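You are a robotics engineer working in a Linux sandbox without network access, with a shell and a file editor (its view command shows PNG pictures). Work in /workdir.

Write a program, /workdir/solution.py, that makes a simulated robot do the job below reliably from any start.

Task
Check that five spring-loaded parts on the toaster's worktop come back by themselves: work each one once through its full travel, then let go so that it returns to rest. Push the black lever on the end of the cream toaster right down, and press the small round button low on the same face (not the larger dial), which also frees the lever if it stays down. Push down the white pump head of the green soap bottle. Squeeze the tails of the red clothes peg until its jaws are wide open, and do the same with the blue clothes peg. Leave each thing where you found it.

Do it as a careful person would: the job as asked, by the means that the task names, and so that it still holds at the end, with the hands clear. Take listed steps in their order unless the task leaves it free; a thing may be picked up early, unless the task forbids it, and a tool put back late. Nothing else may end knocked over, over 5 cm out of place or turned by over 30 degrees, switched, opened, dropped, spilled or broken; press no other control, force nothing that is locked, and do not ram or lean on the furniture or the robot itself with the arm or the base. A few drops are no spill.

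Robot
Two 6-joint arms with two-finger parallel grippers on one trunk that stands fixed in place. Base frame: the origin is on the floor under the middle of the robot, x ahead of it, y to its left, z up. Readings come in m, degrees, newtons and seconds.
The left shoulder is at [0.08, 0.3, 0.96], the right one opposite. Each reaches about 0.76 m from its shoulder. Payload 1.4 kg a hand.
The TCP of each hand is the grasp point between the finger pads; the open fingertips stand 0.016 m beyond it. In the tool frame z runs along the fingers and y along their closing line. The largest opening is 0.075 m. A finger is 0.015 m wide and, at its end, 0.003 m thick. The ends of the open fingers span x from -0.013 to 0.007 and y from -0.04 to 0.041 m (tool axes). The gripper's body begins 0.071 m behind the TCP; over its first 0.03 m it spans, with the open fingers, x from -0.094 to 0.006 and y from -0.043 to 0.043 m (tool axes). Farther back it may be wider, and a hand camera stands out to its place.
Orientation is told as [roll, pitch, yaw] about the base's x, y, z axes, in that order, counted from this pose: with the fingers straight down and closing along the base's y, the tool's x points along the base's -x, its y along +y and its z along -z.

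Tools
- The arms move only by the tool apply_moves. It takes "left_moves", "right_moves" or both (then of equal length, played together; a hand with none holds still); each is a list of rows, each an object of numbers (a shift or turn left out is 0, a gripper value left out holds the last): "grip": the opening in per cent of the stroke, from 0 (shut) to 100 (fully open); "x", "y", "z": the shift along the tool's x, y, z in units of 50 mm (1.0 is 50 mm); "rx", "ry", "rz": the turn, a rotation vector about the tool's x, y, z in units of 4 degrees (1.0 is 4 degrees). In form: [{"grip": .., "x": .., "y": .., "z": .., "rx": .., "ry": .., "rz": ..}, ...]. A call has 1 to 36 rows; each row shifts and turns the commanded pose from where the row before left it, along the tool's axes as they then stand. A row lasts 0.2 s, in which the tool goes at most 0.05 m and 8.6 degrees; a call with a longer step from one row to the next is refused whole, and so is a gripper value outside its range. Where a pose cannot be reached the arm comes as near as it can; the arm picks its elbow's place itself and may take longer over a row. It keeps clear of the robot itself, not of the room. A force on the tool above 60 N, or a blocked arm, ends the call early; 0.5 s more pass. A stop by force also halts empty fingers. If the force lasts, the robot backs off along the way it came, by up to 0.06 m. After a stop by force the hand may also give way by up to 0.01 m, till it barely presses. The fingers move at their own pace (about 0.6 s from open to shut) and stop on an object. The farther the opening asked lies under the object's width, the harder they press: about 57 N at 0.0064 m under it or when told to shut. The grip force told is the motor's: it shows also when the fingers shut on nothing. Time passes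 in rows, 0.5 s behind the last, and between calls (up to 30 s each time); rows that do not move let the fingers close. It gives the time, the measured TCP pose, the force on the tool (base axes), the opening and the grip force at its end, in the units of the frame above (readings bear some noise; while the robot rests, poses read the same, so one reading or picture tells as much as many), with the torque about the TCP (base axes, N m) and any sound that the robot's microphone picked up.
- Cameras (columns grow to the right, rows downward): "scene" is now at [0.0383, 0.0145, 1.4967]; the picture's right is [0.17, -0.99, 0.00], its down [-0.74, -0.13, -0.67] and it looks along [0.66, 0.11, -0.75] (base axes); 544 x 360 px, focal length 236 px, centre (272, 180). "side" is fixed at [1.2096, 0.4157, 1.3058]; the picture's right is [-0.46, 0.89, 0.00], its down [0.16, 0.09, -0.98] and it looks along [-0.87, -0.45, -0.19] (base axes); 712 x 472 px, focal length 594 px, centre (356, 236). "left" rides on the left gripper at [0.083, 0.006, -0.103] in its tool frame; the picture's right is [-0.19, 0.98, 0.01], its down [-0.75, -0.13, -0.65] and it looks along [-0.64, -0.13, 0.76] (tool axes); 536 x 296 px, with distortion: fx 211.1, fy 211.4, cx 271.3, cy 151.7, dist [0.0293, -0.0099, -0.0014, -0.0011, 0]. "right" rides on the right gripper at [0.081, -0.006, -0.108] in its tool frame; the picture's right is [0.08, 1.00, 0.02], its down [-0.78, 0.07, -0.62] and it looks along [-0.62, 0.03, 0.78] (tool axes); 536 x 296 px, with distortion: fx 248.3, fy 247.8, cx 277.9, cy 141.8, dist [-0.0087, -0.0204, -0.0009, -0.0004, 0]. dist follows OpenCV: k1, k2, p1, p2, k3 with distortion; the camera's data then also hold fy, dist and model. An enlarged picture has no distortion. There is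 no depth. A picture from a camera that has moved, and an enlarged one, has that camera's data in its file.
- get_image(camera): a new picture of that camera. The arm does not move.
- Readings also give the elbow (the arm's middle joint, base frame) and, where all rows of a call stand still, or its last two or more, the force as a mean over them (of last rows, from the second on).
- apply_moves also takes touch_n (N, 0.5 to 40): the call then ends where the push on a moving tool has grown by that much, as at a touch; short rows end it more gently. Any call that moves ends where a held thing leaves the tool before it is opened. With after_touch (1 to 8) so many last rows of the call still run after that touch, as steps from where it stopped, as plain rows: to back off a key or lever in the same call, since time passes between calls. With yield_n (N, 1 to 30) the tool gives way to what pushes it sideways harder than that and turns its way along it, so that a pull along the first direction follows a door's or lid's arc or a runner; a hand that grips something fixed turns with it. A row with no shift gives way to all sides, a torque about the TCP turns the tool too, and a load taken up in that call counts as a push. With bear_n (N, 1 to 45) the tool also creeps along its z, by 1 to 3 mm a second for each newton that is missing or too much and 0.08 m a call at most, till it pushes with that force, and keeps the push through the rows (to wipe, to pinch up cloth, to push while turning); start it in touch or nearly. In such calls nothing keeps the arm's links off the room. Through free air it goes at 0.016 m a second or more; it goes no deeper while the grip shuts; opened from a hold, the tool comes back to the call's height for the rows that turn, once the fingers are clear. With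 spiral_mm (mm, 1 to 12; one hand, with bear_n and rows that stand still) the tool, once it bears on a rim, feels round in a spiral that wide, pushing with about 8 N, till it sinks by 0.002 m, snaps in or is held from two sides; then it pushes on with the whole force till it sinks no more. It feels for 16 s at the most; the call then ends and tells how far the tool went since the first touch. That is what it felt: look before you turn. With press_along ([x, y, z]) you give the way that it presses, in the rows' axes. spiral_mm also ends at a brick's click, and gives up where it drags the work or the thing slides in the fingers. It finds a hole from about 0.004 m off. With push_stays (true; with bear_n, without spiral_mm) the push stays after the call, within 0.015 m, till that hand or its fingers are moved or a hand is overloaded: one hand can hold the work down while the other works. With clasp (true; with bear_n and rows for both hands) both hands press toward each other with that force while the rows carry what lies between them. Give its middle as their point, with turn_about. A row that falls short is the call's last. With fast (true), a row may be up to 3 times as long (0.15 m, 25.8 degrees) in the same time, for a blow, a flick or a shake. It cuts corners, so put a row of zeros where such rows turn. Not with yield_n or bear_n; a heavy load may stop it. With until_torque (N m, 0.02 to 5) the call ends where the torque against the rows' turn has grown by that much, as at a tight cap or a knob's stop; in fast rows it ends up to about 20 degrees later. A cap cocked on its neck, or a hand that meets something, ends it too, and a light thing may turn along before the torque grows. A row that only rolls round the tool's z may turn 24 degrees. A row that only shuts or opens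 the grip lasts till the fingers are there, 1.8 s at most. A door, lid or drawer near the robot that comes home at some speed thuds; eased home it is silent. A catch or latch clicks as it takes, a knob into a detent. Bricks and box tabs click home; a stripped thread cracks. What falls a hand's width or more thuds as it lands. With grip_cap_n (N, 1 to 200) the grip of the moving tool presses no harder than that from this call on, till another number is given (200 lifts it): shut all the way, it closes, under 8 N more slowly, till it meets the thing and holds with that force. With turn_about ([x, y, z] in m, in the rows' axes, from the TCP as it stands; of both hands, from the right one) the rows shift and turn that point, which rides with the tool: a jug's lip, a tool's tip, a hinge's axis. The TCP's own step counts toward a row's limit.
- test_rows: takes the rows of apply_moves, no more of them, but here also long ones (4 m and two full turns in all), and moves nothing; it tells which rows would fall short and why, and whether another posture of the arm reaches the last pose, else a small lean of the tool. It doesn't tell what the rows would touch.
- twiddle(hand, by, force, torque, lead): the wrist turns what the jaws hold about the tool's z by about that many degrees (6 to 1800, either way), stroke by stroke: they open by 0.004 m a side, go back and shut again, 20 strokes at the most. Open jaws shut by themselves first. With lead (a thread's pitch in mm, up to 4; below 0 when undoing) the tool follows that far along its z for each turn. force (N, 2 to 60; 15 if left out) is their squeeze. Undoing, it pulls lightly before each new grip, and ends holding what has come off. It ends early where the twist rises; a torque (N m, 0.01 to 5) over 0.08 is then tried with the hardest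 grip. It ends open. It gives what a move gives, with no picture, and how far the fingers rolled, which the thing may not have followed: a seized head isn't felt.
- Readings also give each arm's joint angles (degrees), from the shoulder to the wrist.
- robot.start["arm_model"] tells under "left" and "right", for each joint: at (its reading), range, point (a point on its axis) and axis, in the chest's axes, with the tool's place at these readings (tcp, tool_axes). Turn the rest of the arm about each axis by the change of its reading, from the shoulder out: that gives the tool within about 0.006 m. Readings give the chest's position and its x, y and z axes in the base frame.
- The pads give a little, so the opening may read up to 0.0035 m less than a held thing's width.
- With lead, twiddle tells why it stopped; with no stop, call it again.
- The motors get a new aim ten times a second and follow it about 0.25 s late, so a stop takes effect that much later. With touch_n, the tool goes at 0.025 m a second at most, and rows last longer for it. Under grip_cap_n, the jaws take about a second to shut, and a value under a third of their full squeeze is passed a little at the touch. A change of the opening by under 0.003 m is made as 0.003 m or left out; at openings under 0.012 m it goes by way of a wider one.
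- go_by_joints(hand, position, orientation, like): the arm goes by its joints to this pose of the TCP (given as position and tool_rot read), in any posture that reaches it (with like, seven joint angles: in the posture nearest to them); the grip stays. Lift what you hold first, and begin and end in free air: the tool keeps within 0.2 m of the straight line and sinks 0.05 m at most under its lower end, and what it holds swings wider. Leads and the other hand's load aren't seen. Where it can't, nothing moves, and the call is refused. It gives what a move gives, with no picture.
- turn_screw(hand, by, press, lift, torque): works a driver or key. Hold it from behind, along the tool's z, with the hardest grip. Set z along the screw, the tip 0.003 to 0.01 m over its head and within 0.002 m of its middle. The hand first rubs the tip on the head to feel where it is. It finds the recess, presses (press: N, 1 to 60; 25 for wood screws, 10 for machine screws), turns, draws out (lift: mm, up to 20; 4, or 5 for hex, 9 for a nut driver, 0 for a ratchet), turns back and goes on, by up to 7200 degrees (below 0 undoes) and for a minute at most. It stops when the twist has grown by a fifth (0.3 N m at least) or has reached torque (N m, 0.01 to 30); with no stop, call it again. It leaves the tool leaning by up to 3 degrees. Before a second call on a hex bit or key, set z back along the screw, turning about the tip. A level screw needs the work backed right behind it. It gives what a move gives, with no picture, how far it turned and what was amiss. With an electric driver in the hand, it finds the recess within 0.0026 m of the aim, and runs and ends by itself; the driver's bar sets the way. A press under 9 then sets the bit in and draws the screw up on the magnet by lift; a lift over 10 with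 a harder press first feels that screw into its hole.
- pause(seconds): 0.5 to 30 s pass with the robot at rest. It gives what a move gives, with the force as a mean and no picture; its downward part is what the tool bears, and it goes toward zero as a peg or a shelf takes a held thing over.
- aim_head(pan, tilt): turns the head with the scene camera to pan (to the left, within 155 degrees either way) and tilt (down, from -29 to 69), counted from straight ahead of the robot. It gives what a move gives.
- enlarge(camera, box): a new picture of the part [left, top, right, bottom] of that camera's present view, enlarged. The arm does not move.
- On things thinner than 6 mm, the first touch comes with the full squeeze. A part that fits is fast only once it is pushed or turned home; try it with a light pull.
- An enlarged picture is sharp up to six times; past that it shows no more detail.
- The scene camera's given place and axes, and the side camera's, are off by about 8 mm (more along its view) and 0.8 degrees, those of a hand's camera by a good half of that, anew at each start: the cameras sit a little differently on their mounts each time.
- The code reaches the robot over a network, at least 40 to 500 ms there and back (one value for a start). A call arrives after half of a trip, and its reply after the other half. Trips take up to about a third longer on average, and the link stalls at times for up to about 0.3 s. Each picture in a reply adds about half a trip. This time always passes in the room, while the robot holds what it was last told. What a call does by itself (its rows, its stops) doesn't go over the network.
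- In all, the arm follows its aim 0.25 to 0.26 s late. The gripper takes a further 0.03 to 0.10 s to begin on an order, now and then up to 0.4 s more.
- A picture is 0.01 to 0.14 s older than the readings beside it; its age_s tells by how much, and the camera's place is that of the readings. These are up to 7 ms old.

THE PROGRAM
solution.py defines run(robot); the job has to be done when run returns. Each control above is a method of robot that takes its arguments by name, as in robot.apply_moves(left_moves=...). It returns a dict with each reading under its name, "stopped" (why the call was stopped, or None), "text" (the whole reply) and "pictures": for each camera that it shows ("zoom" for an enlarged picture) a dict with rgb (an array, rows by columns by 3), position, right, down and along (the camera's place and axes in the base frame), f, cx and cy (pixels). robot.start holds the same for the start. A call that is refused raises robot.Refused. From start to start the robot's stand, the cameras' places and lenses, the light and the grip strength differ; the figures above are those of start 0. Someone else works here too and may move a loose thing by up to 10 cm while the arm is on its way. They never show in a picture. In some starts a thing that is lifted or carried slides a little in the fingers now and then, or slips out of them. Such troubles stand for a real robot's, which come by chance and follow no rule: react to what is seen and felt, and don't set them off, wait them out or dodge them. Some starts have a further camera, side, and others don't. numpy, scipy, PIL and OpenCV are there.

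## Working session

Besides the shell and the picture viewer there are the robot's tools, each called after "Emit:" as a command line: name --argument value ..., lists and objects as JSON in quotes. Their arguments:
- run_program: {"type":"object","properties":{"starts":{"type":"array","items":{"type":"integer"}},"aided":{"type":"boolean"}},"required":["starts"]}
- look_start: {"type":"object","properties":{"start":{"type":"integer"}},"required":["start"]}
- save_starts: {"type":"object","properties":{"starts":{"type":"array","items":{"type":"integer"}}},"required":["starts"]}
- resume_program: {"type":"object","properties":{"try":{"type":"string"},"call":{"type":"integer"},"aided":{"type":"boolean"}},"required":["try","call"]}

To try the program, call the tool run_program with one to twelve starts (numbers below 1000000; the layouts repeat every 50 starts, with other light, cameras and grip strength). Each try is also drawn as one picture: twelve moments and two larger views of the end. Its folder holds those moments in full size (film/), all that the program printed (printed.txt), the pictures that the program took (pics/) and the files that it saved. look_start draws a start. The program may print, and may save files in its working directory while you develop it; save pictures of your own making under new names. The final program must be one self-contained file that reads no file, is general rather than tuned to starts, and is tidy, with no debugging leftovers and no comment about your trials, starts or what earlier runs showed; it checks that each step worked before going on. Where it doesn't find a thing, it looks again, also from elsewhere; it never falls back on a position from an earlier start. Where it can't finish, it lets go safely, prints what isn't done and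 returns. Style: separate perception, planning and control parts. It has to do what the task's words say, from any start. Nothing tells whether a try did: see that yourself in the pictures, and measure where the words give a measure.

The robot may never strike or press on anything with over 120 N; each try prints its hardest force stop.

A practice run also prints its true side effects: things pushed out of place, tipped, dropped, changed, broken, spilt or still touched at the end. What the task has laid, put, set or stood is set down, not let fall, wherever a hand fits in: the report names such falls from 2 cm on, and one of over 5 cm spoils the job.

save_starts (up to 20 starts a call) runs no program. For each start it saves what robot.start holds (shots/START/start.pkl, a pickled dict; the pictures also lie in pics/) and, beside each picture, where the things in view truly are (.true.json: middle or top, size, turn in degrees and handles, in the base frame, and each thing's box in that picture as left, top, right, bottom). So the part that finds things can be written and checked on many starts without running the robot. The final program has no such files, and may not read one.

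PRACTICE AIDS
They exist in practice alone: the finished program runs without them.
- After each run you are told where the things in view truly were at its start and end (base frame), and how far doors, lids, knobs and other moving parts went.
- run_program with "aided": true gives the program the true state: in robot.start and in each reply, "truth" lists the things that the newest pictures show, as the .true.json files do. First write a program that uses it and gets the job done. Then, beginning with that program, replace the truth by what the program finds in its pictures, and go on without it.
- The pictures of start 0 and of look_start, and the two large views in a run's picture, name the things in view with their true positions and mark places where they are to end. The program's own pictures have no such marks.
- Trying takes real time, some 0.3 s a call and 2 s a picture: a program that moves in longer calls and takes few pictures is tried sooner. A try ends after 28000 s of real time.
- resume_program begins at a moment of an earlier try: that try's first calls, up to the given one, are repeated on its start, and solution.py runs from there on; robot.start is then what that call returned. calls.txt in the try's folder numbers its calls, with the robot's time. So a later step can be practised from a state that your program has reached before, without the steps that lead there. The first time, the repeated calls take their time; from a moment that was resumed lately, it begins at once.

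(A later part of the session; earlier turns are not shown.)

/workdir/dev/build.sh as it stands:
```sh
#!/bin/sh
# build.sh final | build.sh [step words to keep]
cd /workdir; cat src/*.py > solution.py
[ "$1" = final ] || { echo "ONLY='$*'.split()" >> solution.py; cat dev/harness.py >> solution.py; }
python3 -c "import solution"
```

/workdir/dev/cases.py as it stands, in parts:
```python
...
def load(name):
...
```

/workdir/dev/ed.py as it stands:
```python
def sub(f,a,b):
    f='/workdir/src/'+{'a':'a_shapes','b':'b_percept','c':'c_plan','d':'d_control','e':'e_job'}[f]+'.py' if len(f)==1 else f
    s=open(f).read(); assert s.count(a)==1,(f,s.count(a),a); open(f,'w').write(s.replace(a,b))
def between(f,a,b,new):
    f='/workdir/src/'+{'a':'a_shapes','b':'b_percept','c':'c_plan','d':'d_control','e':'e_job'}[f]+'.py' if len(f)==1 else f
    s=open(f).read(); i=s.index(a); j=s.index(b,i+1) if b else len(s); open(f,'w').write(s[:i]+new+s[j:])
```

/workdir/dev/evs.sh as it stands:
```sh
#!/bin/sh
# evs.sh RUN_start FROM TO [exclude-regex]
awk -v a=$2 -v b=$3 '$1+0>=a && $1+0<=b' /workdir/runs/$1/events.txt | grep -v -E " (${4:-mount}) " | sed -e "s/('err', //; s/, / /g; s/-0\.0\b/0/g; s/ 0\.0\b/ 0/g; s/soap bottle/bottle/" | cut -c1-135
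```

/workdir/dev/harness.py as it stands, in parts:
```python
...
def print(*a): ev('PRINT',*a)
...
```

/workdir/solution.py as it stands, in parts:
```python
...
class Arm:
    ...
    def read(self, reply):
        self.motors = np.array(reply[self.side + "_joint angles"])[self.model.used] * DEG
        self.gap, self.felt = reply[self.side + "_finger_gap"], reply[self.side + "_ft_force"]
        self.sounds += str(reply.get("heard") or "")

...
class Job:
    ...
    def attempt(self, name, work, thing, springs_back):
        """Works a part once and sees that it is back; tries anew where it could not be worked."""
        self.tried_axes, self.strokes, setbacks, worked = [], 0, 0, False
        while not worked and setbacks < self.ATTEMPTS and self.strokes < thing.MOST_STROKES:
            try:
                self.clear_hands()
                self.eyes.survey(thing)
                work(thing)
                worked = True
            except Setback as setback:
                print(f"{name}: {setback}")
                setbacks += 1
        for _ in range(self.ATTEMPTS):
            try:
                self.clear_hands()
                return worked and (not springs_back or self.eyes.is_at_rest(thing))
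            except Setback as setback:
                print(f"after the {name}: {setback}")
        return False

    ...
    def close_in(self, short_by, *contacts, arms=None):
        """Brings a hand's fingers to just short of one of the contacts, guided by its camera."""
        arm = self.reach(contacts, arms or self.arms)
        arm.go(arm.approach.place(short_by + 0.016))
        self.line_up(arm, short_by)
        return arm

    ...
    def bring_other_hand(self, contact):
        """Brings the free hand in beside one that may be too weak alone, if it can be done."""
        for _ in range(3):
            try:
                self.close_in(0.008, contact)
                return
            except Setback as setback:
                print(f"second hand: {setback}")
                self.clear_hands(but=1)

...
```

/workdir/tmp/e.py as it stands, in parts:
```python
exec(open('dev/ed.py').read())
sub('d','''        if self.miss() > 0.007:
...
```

```bash
cd /workdir && sh dev/evs.sh 088_start255 10 70 | grep -v -E "peg|grip|toaster"; python3 - <<'EOF'
import pickle,numpy as np
np.set_printoptions(precision=1,suppress=True,linewidth=200)
F,_,L=pickle.load(open('/workdir/runs/088_start255/fits.pkl','rb')); D=np.pi/180
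sp=np.r_[.01,.01,.007,1.5*D,1,1,np.array([.7,1,1,2.5,2.5,2.5])*D]
for l in L:
    if l[9]['rough']:
        f=F[l[0]][0]; z=(f[4]-f[3])/sp; print(l[0],l[1],round(f[0],2),round(np.linalg.norm(z),2),z)
EOF
```

```text
 13 head bottle [0.9] [18.1 -8.9 8.9 -1.4 0 0])
 15 plan bottle 25.1 [-48 86 -90] tipover -86 askew 0
 15 plan bottle 25.8 [44 78 90] tipover 78 askew -12
 15 plan bottle 25.1 [-48 86 -90] tipover -86 askew 0
 18 look bottle [0.84] [18.1 -8.9 8.9 -1.4 0 0]) off [0.0 0 0 0 0 0] rel [22.6 -50.8 51.4] trav 0
 18 PRINT soap pump: the bottle is not where it was seen
 24 head bottle [0.91] [18.0 -9.0 9.0 -1.4 0 0])
 26 plan bottle 26.4 [-60 74 90] tipover 74 askew 3
 26 plan bottle 26.2 [44 78 90] tipover 78 askew -12
 26 plan bottle 26.4 [-60 74 90] tipover 74 askew 3
 29 look bottle [0.68] [-7.0 -11.8 5.8 0.6 0 0]) off [-0.2 1.0 0.4 2.3 -0.6 1.9] rel [-18.6 -21.9 33.6] trav 0
 30 go left miss [1.6 -1.0 -3.6] rel [-0.5 1.8 20.4]
 31 look bottle [0.45] [-12.2 -10.8 3.6 0.8 0 0]) off [-0.3 0.9 0.3 2.7 -0.5 2.4] rel [-3.9 5.5 22.3] trav 0
 32 go left miss [2.0 0.3 -3.4] rel [-1.7 1.1 4.6]
 33 look bottle [0.55] [-14.4 -9.3 3.6 0.9 0 0]) off [-0.2 1.0 0.3 2.6 -0.7 2.3] rel [-1.1 4.3 4.5] trav 0
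 34 go left miss [2.0 0.6 -2.4] rel [-2.2 2.2 4.5]
 35 look bottle [0.51] [-15.1 -9.5 3.3 1.1 0 0]) off [-0.2 1.0 0.2 2.5 -1.0 2.4] rel [-2.0 2.8 6.0] trav 0
 36 go left miss [-0.2 0.1 -3.8] rel [-0.5 0.6 3.6]
 37 look bottle [0.52] [-15.6 -9.7 3.5 1.1 0 0]) off [-0.2 1.0 0.3 2.4 -1.2 2.3] rel [-0.6 0.9 3.1] trav 0
 37 plan bottle 26.1 [44 78 90] tipover 78 askew -12
 40 look bottle [0.39] [18.0 -9.0 9.0 -1.4 0 0]) off [0.0 0 0 0 0 0] rel [55.0 -13.2 74.3] trav 0
 40 PRINT second hand: the bottle is not where it was seen
 43 plan bottle 27.3 [48 70 -90] tipover -70 askew 20
 46 look bottle [0.39] [18.0 -9.0 9.0 -1.4 0 0]) off [0.0 0 0 0 0 0] rel [35.1 2.1 49.6] trav 0
 46 PRINT second hand: the bottle is not where it was seen
 49 plan bottle 28.1 [44 78 90] tipover 78 askew -12
 52 look bottle [0.53] [22.6 -8.3 4.9 -0.6 0 0]) off [-0.1 -1.0 -0.6 -1.1 2.1 -2.7] rel [58.4 -11.7 90.2] trav 0
 53 go right miss [-1.8 2.0 -0.6] rel [0 -2.7 23.4]
 54 look bottle [0.71] [15.3 -6.6 7.4 -1.0 0 0]) off [-0.3 -0.4 -0.4 -1.7 2.2 -1.3] rel [-6.0 7.2 16.5] trav 0
 55 go right miss [2.5 1.1 -6.5] rel [-2.6 0.8 1.5]
 56 look bottle [0.75] [16.4 -6.5 7.6 -1.2 0 0]) off [-0.2 -0.4 -0.4 -1.8 1.4 -1.5] rel [-1.2 -2.8 2.0] trav 0
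 57 go right miss [1.5 -0.1 -5.5] rel [-1.5 0.3 0.7]
 58 look bottle [0.75] [16.2 -5.2 8.4 -1.4 0 0]) off [-0.3 -0.4 -0.4 -2.2 0.8 -1.6] rel [-0.8 0.2 0.5] trav 0
 59 look bottle [0.54] [-15.3 -10.1 3.7 1.2 0 0]) off [-0.2 1.0 0.3 2.3 -1.3 2.2] rel [-0.4 0.7 3.3] trav 0
 60 go left miss [-0.1 -0.3 -1.6] rel [0.2 0.1 4.4]
 61 look bottle [0.57] [-15.4 -10.8 3.7 1.2 0 0]) off [-0.2 1.0 0.3 2.3 -1.3 2.1] rel [-0.7 -0.4 5.0] trav 0
 62 bear 0 rel [-1.0 0.5 2.5] F [1.5 -0.2 0.1] [0 0 0 0 0] [0 0 0 0]
 63 bear 0 rel [-0.6 -0.4 2.0] F [8.5 1.8 0.8] [0 0 0 0 0] [0 0 0 0]
 64 bear stroke left 14.5 rel [-0.9 0.3 -26.9] F [-2.7 0.5 11.6] [0 0 0.016 0 0] [0 0 0 0]
 64 bear stroke right 15.6 rel [0.0 0.3 -26.6] F [-2.6 -1.0 13.6] [0 0 0.016 0 0] [0 0 0 0]
 65 look bottle [0.72] [14.6 -6.8 9.5 -1.2 0 17.7]) off [-0.4 -0.2 -1.6 -2.4 0.6 -0.8] rel [-3.4 1.9 -18.9] trav 0.0177
 66 bear 17.2 rel [-1.5 3.0 -22.2] F [5.5 1.7 16.8] [0 0 0.016 0 0] [0 0 0 0]
 67 look bottle [0.74] [14.2 -8.6 8.2 -1.1 0 17.4]) off [-0.4 -0.4 -1.7 -2.3 0.8 -1.0] rel [-2.9 1.4 -18.7] trav 0.0174
 68 bear 16.0 rel [0.4 -0.7 -30.3] F [1.0 0.6 15.2] [0 0 0.016 0 0] [0 0 0 0]
 69 look bottle [0.74] [14.3 -9.3 8.0 -1.0 0 17.7]) off [-0.3 -0.4 -1.7 -2.2 1.1 -0.8] rel [-3.3 1.4 -18.8] trav 0.0177
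 69 DID lean_home  [('l' 16.0 0 [0.4 -0.7 -30.3]) ('r' 17.2 0 [-3.3 1.4 -18.8])] [0 0 0.016 0 0]
 70 bear stroke left 0 rel [0.4 -2.1 17.5] F [-7.9 0.9 -4.2] [0 0 0 0 0] [0 0 0 0]
 70 bear stroke right 0 rel [-1.2 -0.2 3.9] F [-6.0 -1.5 -2.1] [0 0 0 0 0] [0 0 0 0]
18 left 0.84 4.26 [-3.1  0.5 -1.3  1.5  0.   0.   0.1  0.6  0.   2.   0.3 -0.3]
29 left 0.68 3.34 [-2.5 -0.3 -0.5  1.4  0.   0.  -0.3  1.   0.4  0.9 -0.3  0.8]
40 right 0.39 3.32 [ 2.1  1.4 -0.1  0.5  0.   0.  -0.4 -1.7 -0.7 -1.   0.1 -0.5]
46 right 0.39 1.58 [-0.4  0.3 -0.6  0.   0.   0.  -0.4 -0.7 -0.6 -0.5  0.7 -0.3]
52 right 0.53 2.07 [ 0.5  0.1 -0.6  0.6  0.   0.  -0.1 -1.  -0.6 -0.4  0.8 -1.1]
```

```bash
cd /workdir && cat dev/ov.py; python3 dev/ov.py 88s255 18 31 40 46 52 54 2>&1 | tail -3; ls -t tmp/*.png | head -2; sed -n '/^class View/,$p' src/b_percept.py
```

```text
exec(open('/workdir/dev/common.py').read())
cols,scale=int(sys.argv[1]),float(sys.argv[2]); ims=[];labs=[]
for a in sys.argv[3:]:
    n,idx=a.split(':'); log=getlog(n); F=pickle.load(open(rundir(n)+'/fits.pkl','rb'))[0]
    for i in map(int,idx.split(',')):
        v=View(list(log[i][2]['pictures'].values())[0]); im=v.rgb.astype(np.uint8); met=0
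        if i in F:
            met,sh,hid,*_=max(F[i],key=lambda f:f[0]); hid=None if hid is None else np.unpackbits(hid)[:im.shape[0]*im.shape[1]].reshape(im.shape[:2])
            im=overlay(v,sh,hid)
        ims.append(im); labs.append(f'{n}:{i} {met:.2f}')
mont(ims,'tmp/a.png',cols,scale,labs)
    cols,scale=int(sys.argv[1]),float(sys.argv[2]); ims=[];labs=[]
               ~~~^^^^^^^^^^^^^
ValueError: invalid literal for int() with base 10: '88s255'
tmp/m89.png
tmp/m74.png
class View:
    """A picture with its pinhole camera."""

    def __init__(self, picture):
        self.rgb = np.asarray(picture["rgb"], np.float32)
        self.size = np.array(self.rgb.shape[1::-1])
        self.origin = np.array(picture["position"], float)
        self.axes = np.column_stack([picture[key] for key in ("right", "down", "along")])
        self.focal = picture["f"]
        self.centre = np.array([picture["cx"], picture["cy"]]) - 0.5
        self.tones = {}

    def project(self, points, camera=None):
        """Pixels of points; camera is (origin, axes) where it differs from the picture's data."""
        origin, axes = camera or (self.origin, self.axes)
        seen = (points - origin) @ axes
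        return self.centre + self.focal * seen[..., :2] / np.maximum(seen[..., 2:], 0.01)

    def draw(self, thing, state, camera=None):
        """The pixels of the thing's pieces, layer by layer."""
        return [[self.project(thing.to_base(piece, state), camera) for piece in layer]
                for layer in thing.layers(state[TRAVEL])]

    def on_level(self, pixel, height):
        ray = self.axes @ np.append((pixel - self.centre) / self.focal, 1)
        return self.origin + ray * (height - self.origin[2]) / min(ray[2], -1e-3)

    def box_round(self, pixels, margin):
        """A box in the picture's own proportions that holds the pixels, for an enlargement."""
        low = np.clip(pixels.min(0) - margin, 0, self.size)
        high = np.clip(pixels.max(0) + margin, 0, self.size)
        half = self.size / 2 * np.clip(((high - low) / self.size).max(), 1 / 6, 1)
        middle = np.clip((low + high) / 2, half, self.size - half)
        return [int(round(v)) for v in np.concatenate([middle - half, middle + half])]

    def tone(self, colour):
        """How much each pixel is of that colour, from about 0 to 1, whatever the light."""
        if colour not in self.tones:
            rgb = cv2.GaussianBlur(self.rgb, (0, 0), 0.7)
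            bright = rgb.max(-1)
            light = cv2.morphologyEx(bright, cv2.MORPH_CLOSE, np.ones((121, 121), np.uint8))
            light = cv2.blur(np.maximum(light, 0.7 * np.percentile(bright, 80)), (41, 41)) + 1
            red, green, blue = np.moveaxis(rgb, -1, 0) / light
            self.tones = {"mixed": None,
                          "black": np.clip(1.3 - 1.6 * bright / light, 0, 1),
                          "white": rgb.min(-1) / light,
                          "red": np.minimum(6.5 * above_ground(excess(red, green)), 1),
                          "green": np.clip(0.3 + 4.5 * excess(green, np.maximum(red, blue)), -0.3, 1),
                          "blue": np.minimum(4 * above_ground(excess(blue, red)), 1)}
        return self.tones[colour]


def excess(channel, other):
    return (channel - other) / (channel + other + 0.1)


def above_ground(image):
    """How far the narrow parts of an image rise above their surroundings."""
    smooth = cv2.blur(image, (15, 15))
    ground = cv2.morphologyEx(smooth, cv2.MORPH_OPEN, np.ones((161, 161), np.uint8))
    return image - np.maximum(ground, np.percentile(smooth, 30))


def paint(size, shapes):
    """A mask of the convex hulls of sets of pixels."""
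    mask = np.zeros(tuple(size[::-1]), np.uint8)
    for pixels in shapes:
        hull = cv2.convexHull(np.round(pixels * 8).astype(np.int32))
        cv2.fillConvexPoly(mask, hull, 1, shift=3)
    return mask


def sample(image, pixels):
    pixels = np.asarray(pixels, np.float32)
    return cv2.remap(image, pixels[..., 0], pixels[..., 1], cv2.INTER_LINEAR,
                     borderMode=cv2.BORDER_REPLICATE)


def best_shifts(tone, candidates, reach, grain=1):
    """For each set of shapes, the best contrast across its outline within reach pixels, and where.

    grain is the number of pixels by which the shapes may miss the edges and still count.
    """
    tone = cv2.resize(tone, None, fx=1 / grain, fy=1 / grain, interpolation=cv2.INTER_AREA)
    size, reach, found = np.array(tone.shape[::-1]), int(reach / grain), []
    for shapes in candidates:
        shapes = [(shape + 0.5) / grain - 0.5 for shape in shapes]
        low = np.clip(np.vstack(shapes).min(0), -reach, size).astype(int) - 8
        high = np.clip(np.vstack(shapes).max(0), 0, size + reach).astype(int) + 9
        mask = paint(high - low, [shape - low for shape in shapes]).astype(np.float32)
        pattern = cv2.GaussianBlur(mask, (0, 0), 1) - cv2.GaussianBlur(mask, (0, 0), 3)
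        window = cv2.getRectSubPix(tone, tuple(map(int, high - low + 2 * reach)),
                                   tuple(map(float, (low + high - 1) / 2)))
        _, score, _, corner = cv2.minMaxLoc(cv2.matchTemplate(window, pattern, cv2.TM_CCORR))
        found.append((score / ((pattern * mask).sum() + 1), grain * (np.array(corner) - reach)))
    return tuple(map(np.array, zip(*found)))


def outline(shapes, hidden):
    """Points along the visible outline of overlapping convex shapes.

    Gives the matrix that makes these points from the shapes' stacked pixels, and their normals.
    """
    pixels, size = np.vstack(shapes), np.array(hidden.shape[::-1])
    firsts = np.cumsum([0] + [len(shape) for shape in shapes])
    blends, normals = [], []
    for first, shape in zip(firsts, shapes):
        corners = first + cv2.convexHull(shape.astype(np.float32), returnPoints=False).ravel()
        following = np.roll(corners, -1)
        sides = pixels[following] - pixels[corners]
        ends = np.cumsum(np.append(0, np.linalg.norm(sides, axis=1)))
        along = np.arange(0.5, ends[-1], max(2.5, ends[-1] / 300))
        share, side = np.modf(np.interp(along, ends, np.arange(len(ends))))
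        side, rows = side.astype(int), np.arange(len(along))
        blend = np.zeros((len(along), len(pixels)))
        blend[rows, corners[side]] = 1 - share
        blend[rows, following[side]] = share
        blends.append(blend)
        normals.append(unit(sides[side])[:, ::-1] * (1, -1))
    blend, normals = np.vstack(blends), np.vstack(normals)
    beside = np.round(blend @ pixels + 2.5 * normals).astype(int)
    keep = ((beside > 5) & (beside < size - 6)).all(1)
    covered = paint(size, shapes) | hidden
    keep[keep] = covered[beside[keep, 1], beside[keep, 0]] == 0
    return blend[keep], normals[keep]


def nearest_edges(tone, points, normals, reach):
    """How far along each normal the tone falls most steeply, and whether it clearly does."""
    if not len(points):
        return np.zeros(0), np.zeros(0, bool)
    steps = np.arange(-reach - 1.5, reach + 1.6, 0.5)
    profiles = sample(tone, points[:, None] + steps[:, None] * normals[:, None])
    falls, steps = profiles[:, :-4] - profiles[:, 4:], steps[2:-2]
    best = 1 + (falls * np.exp(-0.7 * (steps / reach) ** 2))[:, 1:-1].argmax(1)
    before, peak, after = (falls[np.arange(len(best)), best + k] for k in (-1, 0, 1))
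    fraction = np.clip((after - before) / np.maximum(4 * peak - 2 * (before + after), 1e-6), -1, 1)
    return steps[best] + 0.5 * fraction, peak > 0.1


def match_outline(tones, layers, hidden, reach):
    """The outline of layers of shapes, the last in front, and how it misses their tones' edges."""
    parts = []
    for tone, shapes in zip(tones[::-1], layers[::-1]):
        blend, normals = outline(shapes, hidden | (tone is None))
        parts.append((blend, normals, *nearest_edges(tone, blend @ np.vstack(shapes), normals, reach)))
        hidden = hidden | cv2.dilate(paint(hidden.shape[::-1], shapes), np.ones((5, 5)))
    blends, *rest = zip(*parts[::-1])
    return block_diag(*blends), *map(np.concatenate, rest)


def share_met(fit):
    return fit[1]


def fit_outline(tones, draw, guess, spread, reach, grain, hidden=None):
    """Adjusts numbers till the layers that draw(numbers) gives lie on the edges of their tones.

    spread tells how far each number may well be from the guess, and reach by how many pixels
    the shapes may be off. Gives the numbers and the share of the outline that met an edge.
    """
    hidden = np.zeros(tones[0].shape, np.uint8) if hidden is None else hidden
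    free = np.diag(spread)[np.asarray(spread) > 0]

    def pixels(change):
        return np.vstack(sum(draw(guess + change @ free), []))

    def settle(change, shift):
        bleed = 0.0     # pixels by which blur spreads the tones past the outline
        for search in np.geomspace(3 + 4 * grain, 2.5, 9):
            layers = [[shape + shift for shape in layer] for layer in draw(guess + change @ free)]
            blend, normals, misses, clear = match_outline(tones, layers, hidden, search)
            if len(normals) < 25:
                return guess, 0.0
            misses, unknowns = misses - bleed, np.append(change, bleed)
            weights = clear / (1 + (3 * misses / search) ** 2) * min(1.0, 100 / len(misses))
            moves = np.array([pixels(change + 0.01 * way) for way in np.eye(len(free))])
            slopes = (blend @ (moves - pixels(change)) * normals).sum(-1) / 0.01
            slopes = np.vstack([slopes, np.ones(len(misses))])
            unknowns += np.linalg.solve(slopes * weights @ slopes.T + np.eye(len(unknowns)),
                                        slopes * weights @ (misses + normals @ shift) - unknowns)
            change, bleed, shift = unknowns[:-1], unknowns[-1], np.zeros(2)
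        return guess + change @ free, np.mean(clear & (np.abs(misses) < 2))

    changes = np.random.default_rng(0).normal(size=(20 * grain, len(free)))
    changes[0] = 0
    visible = np.where(hidden, np.median(tones[0]), tones[0])
    scores, shifts = best_shifts(visible, [draw(numbers)[0] for numbers in guess + changes @ free],
                                 reach, grain)
    return max((settle(changes[i], shifts[i]) for i in np.argsort(-scores)[:grain]),
               key=share_met)


def fit_in_view(view, thing, guess, reach, hidden=None):
    """The best fit of a thing in a picture by the head camera."""
    tones = [view.tone(colour) for colour in thing.colours]
    return max((fit_outline(tones, lambda state: view.draw(thing, state), variant, thing.SPREAD,
                            reach, 1 + reach // 20, hidden) for variant in thing.variants(guess)),
               key=share_met)


def likely_states(view, thing, worktop):
    """States that put the thing on blobs of its colour within the arms' reach, the best first."""
    tone = view.tone(thing.colours[0])
    coloured = tone > np.median(tone) + 0.42
    _, _, stats, middles = cv2.connectedComponentsWithStats(coloured.astype(np.uint8))
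    found = []
    for area, pixel in zip(stats[1:, cv2.CC_STAT_AREA], middles[1:]):
        spots = [view.on_level(pixel, worktop + middle[2]) for middle in thing.BLOB_MIDDLES]
        pixel_size = (spots[0] - view.origin) @ view.axes[:, 2] / view.focal
        if np.hypot(*spots[0][:2]) > 0.9 or not (
                thing.BLOB_AREA[0] < area * pixel_size ** 2 < thing.BLOB_AREA[1]):
            continue
        states = [np.append(spot - rotation(UP, yaw) @ middle, (yaw, 1, travel))
                  for spot, middle in zip(spots, thing.BLOB_MIDDLES)
                  for yaw in thing.YAWS for travel in thing.RESTS]
        scores, _ = best_shifts(tone, [view.draw(thing, state)[0] for state in states],
                                2 + area ** 0.5 / 5)
        found += [(scores[i], states[i]) for i in np.argsort(-scores)[:2]]
    return [state for score, state in sorted(found, key=lambda pair: -pair[0])[:6] if score > 0.08]


def with_spout(view, bottle, guess):
    """A bottle's state with the yaw in which its white head points."""
    state, _ = fit_outline([view.tone(colour) for colour in bottle.colours[:-1]],
                           lambda numbers: view.draw(bottle, numbers)[:-1],
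                           guess, (0.02, 0.02, 0.01, 0, 0, 0), 12, 1)
    states = np.tile(state, (60, 1))
    states[:, YAW] = np.arange(0, 360, 6) * DEG
    scores, _ = best_shifts(view.tone("white"), [view.draw(bottle, each)[-1] for each in states], 2)
    return states[scores.argmax()]


def sightings(view, thing, worktop, hidden):
    """States in which the thing fits an overview picture, the best first."""
    guesses = likely_states(view, thing, worktop)
    if isinstance(thing, Bottle):
        guesses = [with_spout(view, thing, guess) for guess in guesses]
    fits = [fit_in_view(view, thing, guess, 12, hidden) for guess in guesses]
    fits.sort(key=share_met, reverse=True)
    return [state for state, met in fits[:2] if met > thing.CRISP_SHARE]


def fit_mount(view, mount, gap):
    """The hand camera's true place on the tool, from the fingertips that it sees."""
    (origin, axes), tone = mount, view.tone("black")

    def draw(place, piece=None):
        fingers = both_fingers(FINGER_END if piece is None else piece, gap)
        return [view.project(finger, (place, axes)) for finger in fingers]
    places = origin + np.linspace(-0.015, 0.015, 11)[:, None] * unit(origin)
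    scores, shifts = best_shifts(tone, [draw(at) + draw(at, FINGER_ROOT) for at in places], 70, 3)
    origin, shift = places[scores.argmax()], shifts[scores.argmax()]
    origin = origin - axes[:, :2] @ shift * (-origin @ axes[:, 2]) / view.focal
    for grain in (3, 1, 1):
        hidden = cv2.dilate(paint(view.size, draw(origin, FINGER_ROOT)), np.ones((11, 11)))
        origin, met = fit_outline([tone], lambda place: [draw(place)], origin, [0.005] * 3, 0,
                                  grain, hidden)
    return (origin, axes), met


def gripper_mask(view, mount, gap):
    pieces = both_fingers(FINGER_END, gap) + both_fingers(FINGER_ROOT, gap) + [GRIPPER_BODY]
    mask = paint(view.size, [view.project(piece, mount) for piece in pieces])
    return cv2.dilate(mask, np.ones((2 * int(view.focal / 100) + 3,) * 2, np.uint8))
```

```bash
cd /workdir && python3 dev/ov.py 3 0.8 88s255:18,31,40,46,52,54
```

```text
(no output)
```

View /workdir/tmp/a.png

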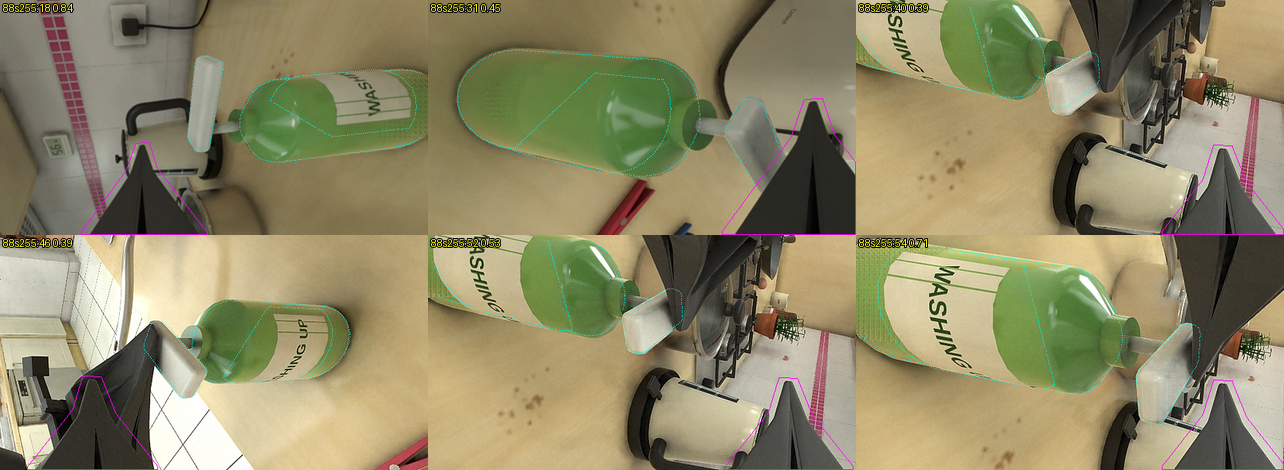

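```bash
cd /workdir && python3 - <<'EOF'
exec(open('dev/ed.py').read())
sub('e','''        for _ in range(3):
            try:
                self.close_in(0.008, contact)''','''        for _ in range(self.ATTEMPTS):
            try:
                self.close_in(0.008, contact)''')
EOF
sh dev/build.sh final && cp solution.py solution_final_v13.py && cp -r src src_v13 && md5sum solution.py
```

```text
4024c44bafcf149bea97f87810c91c4b  solution.py
```

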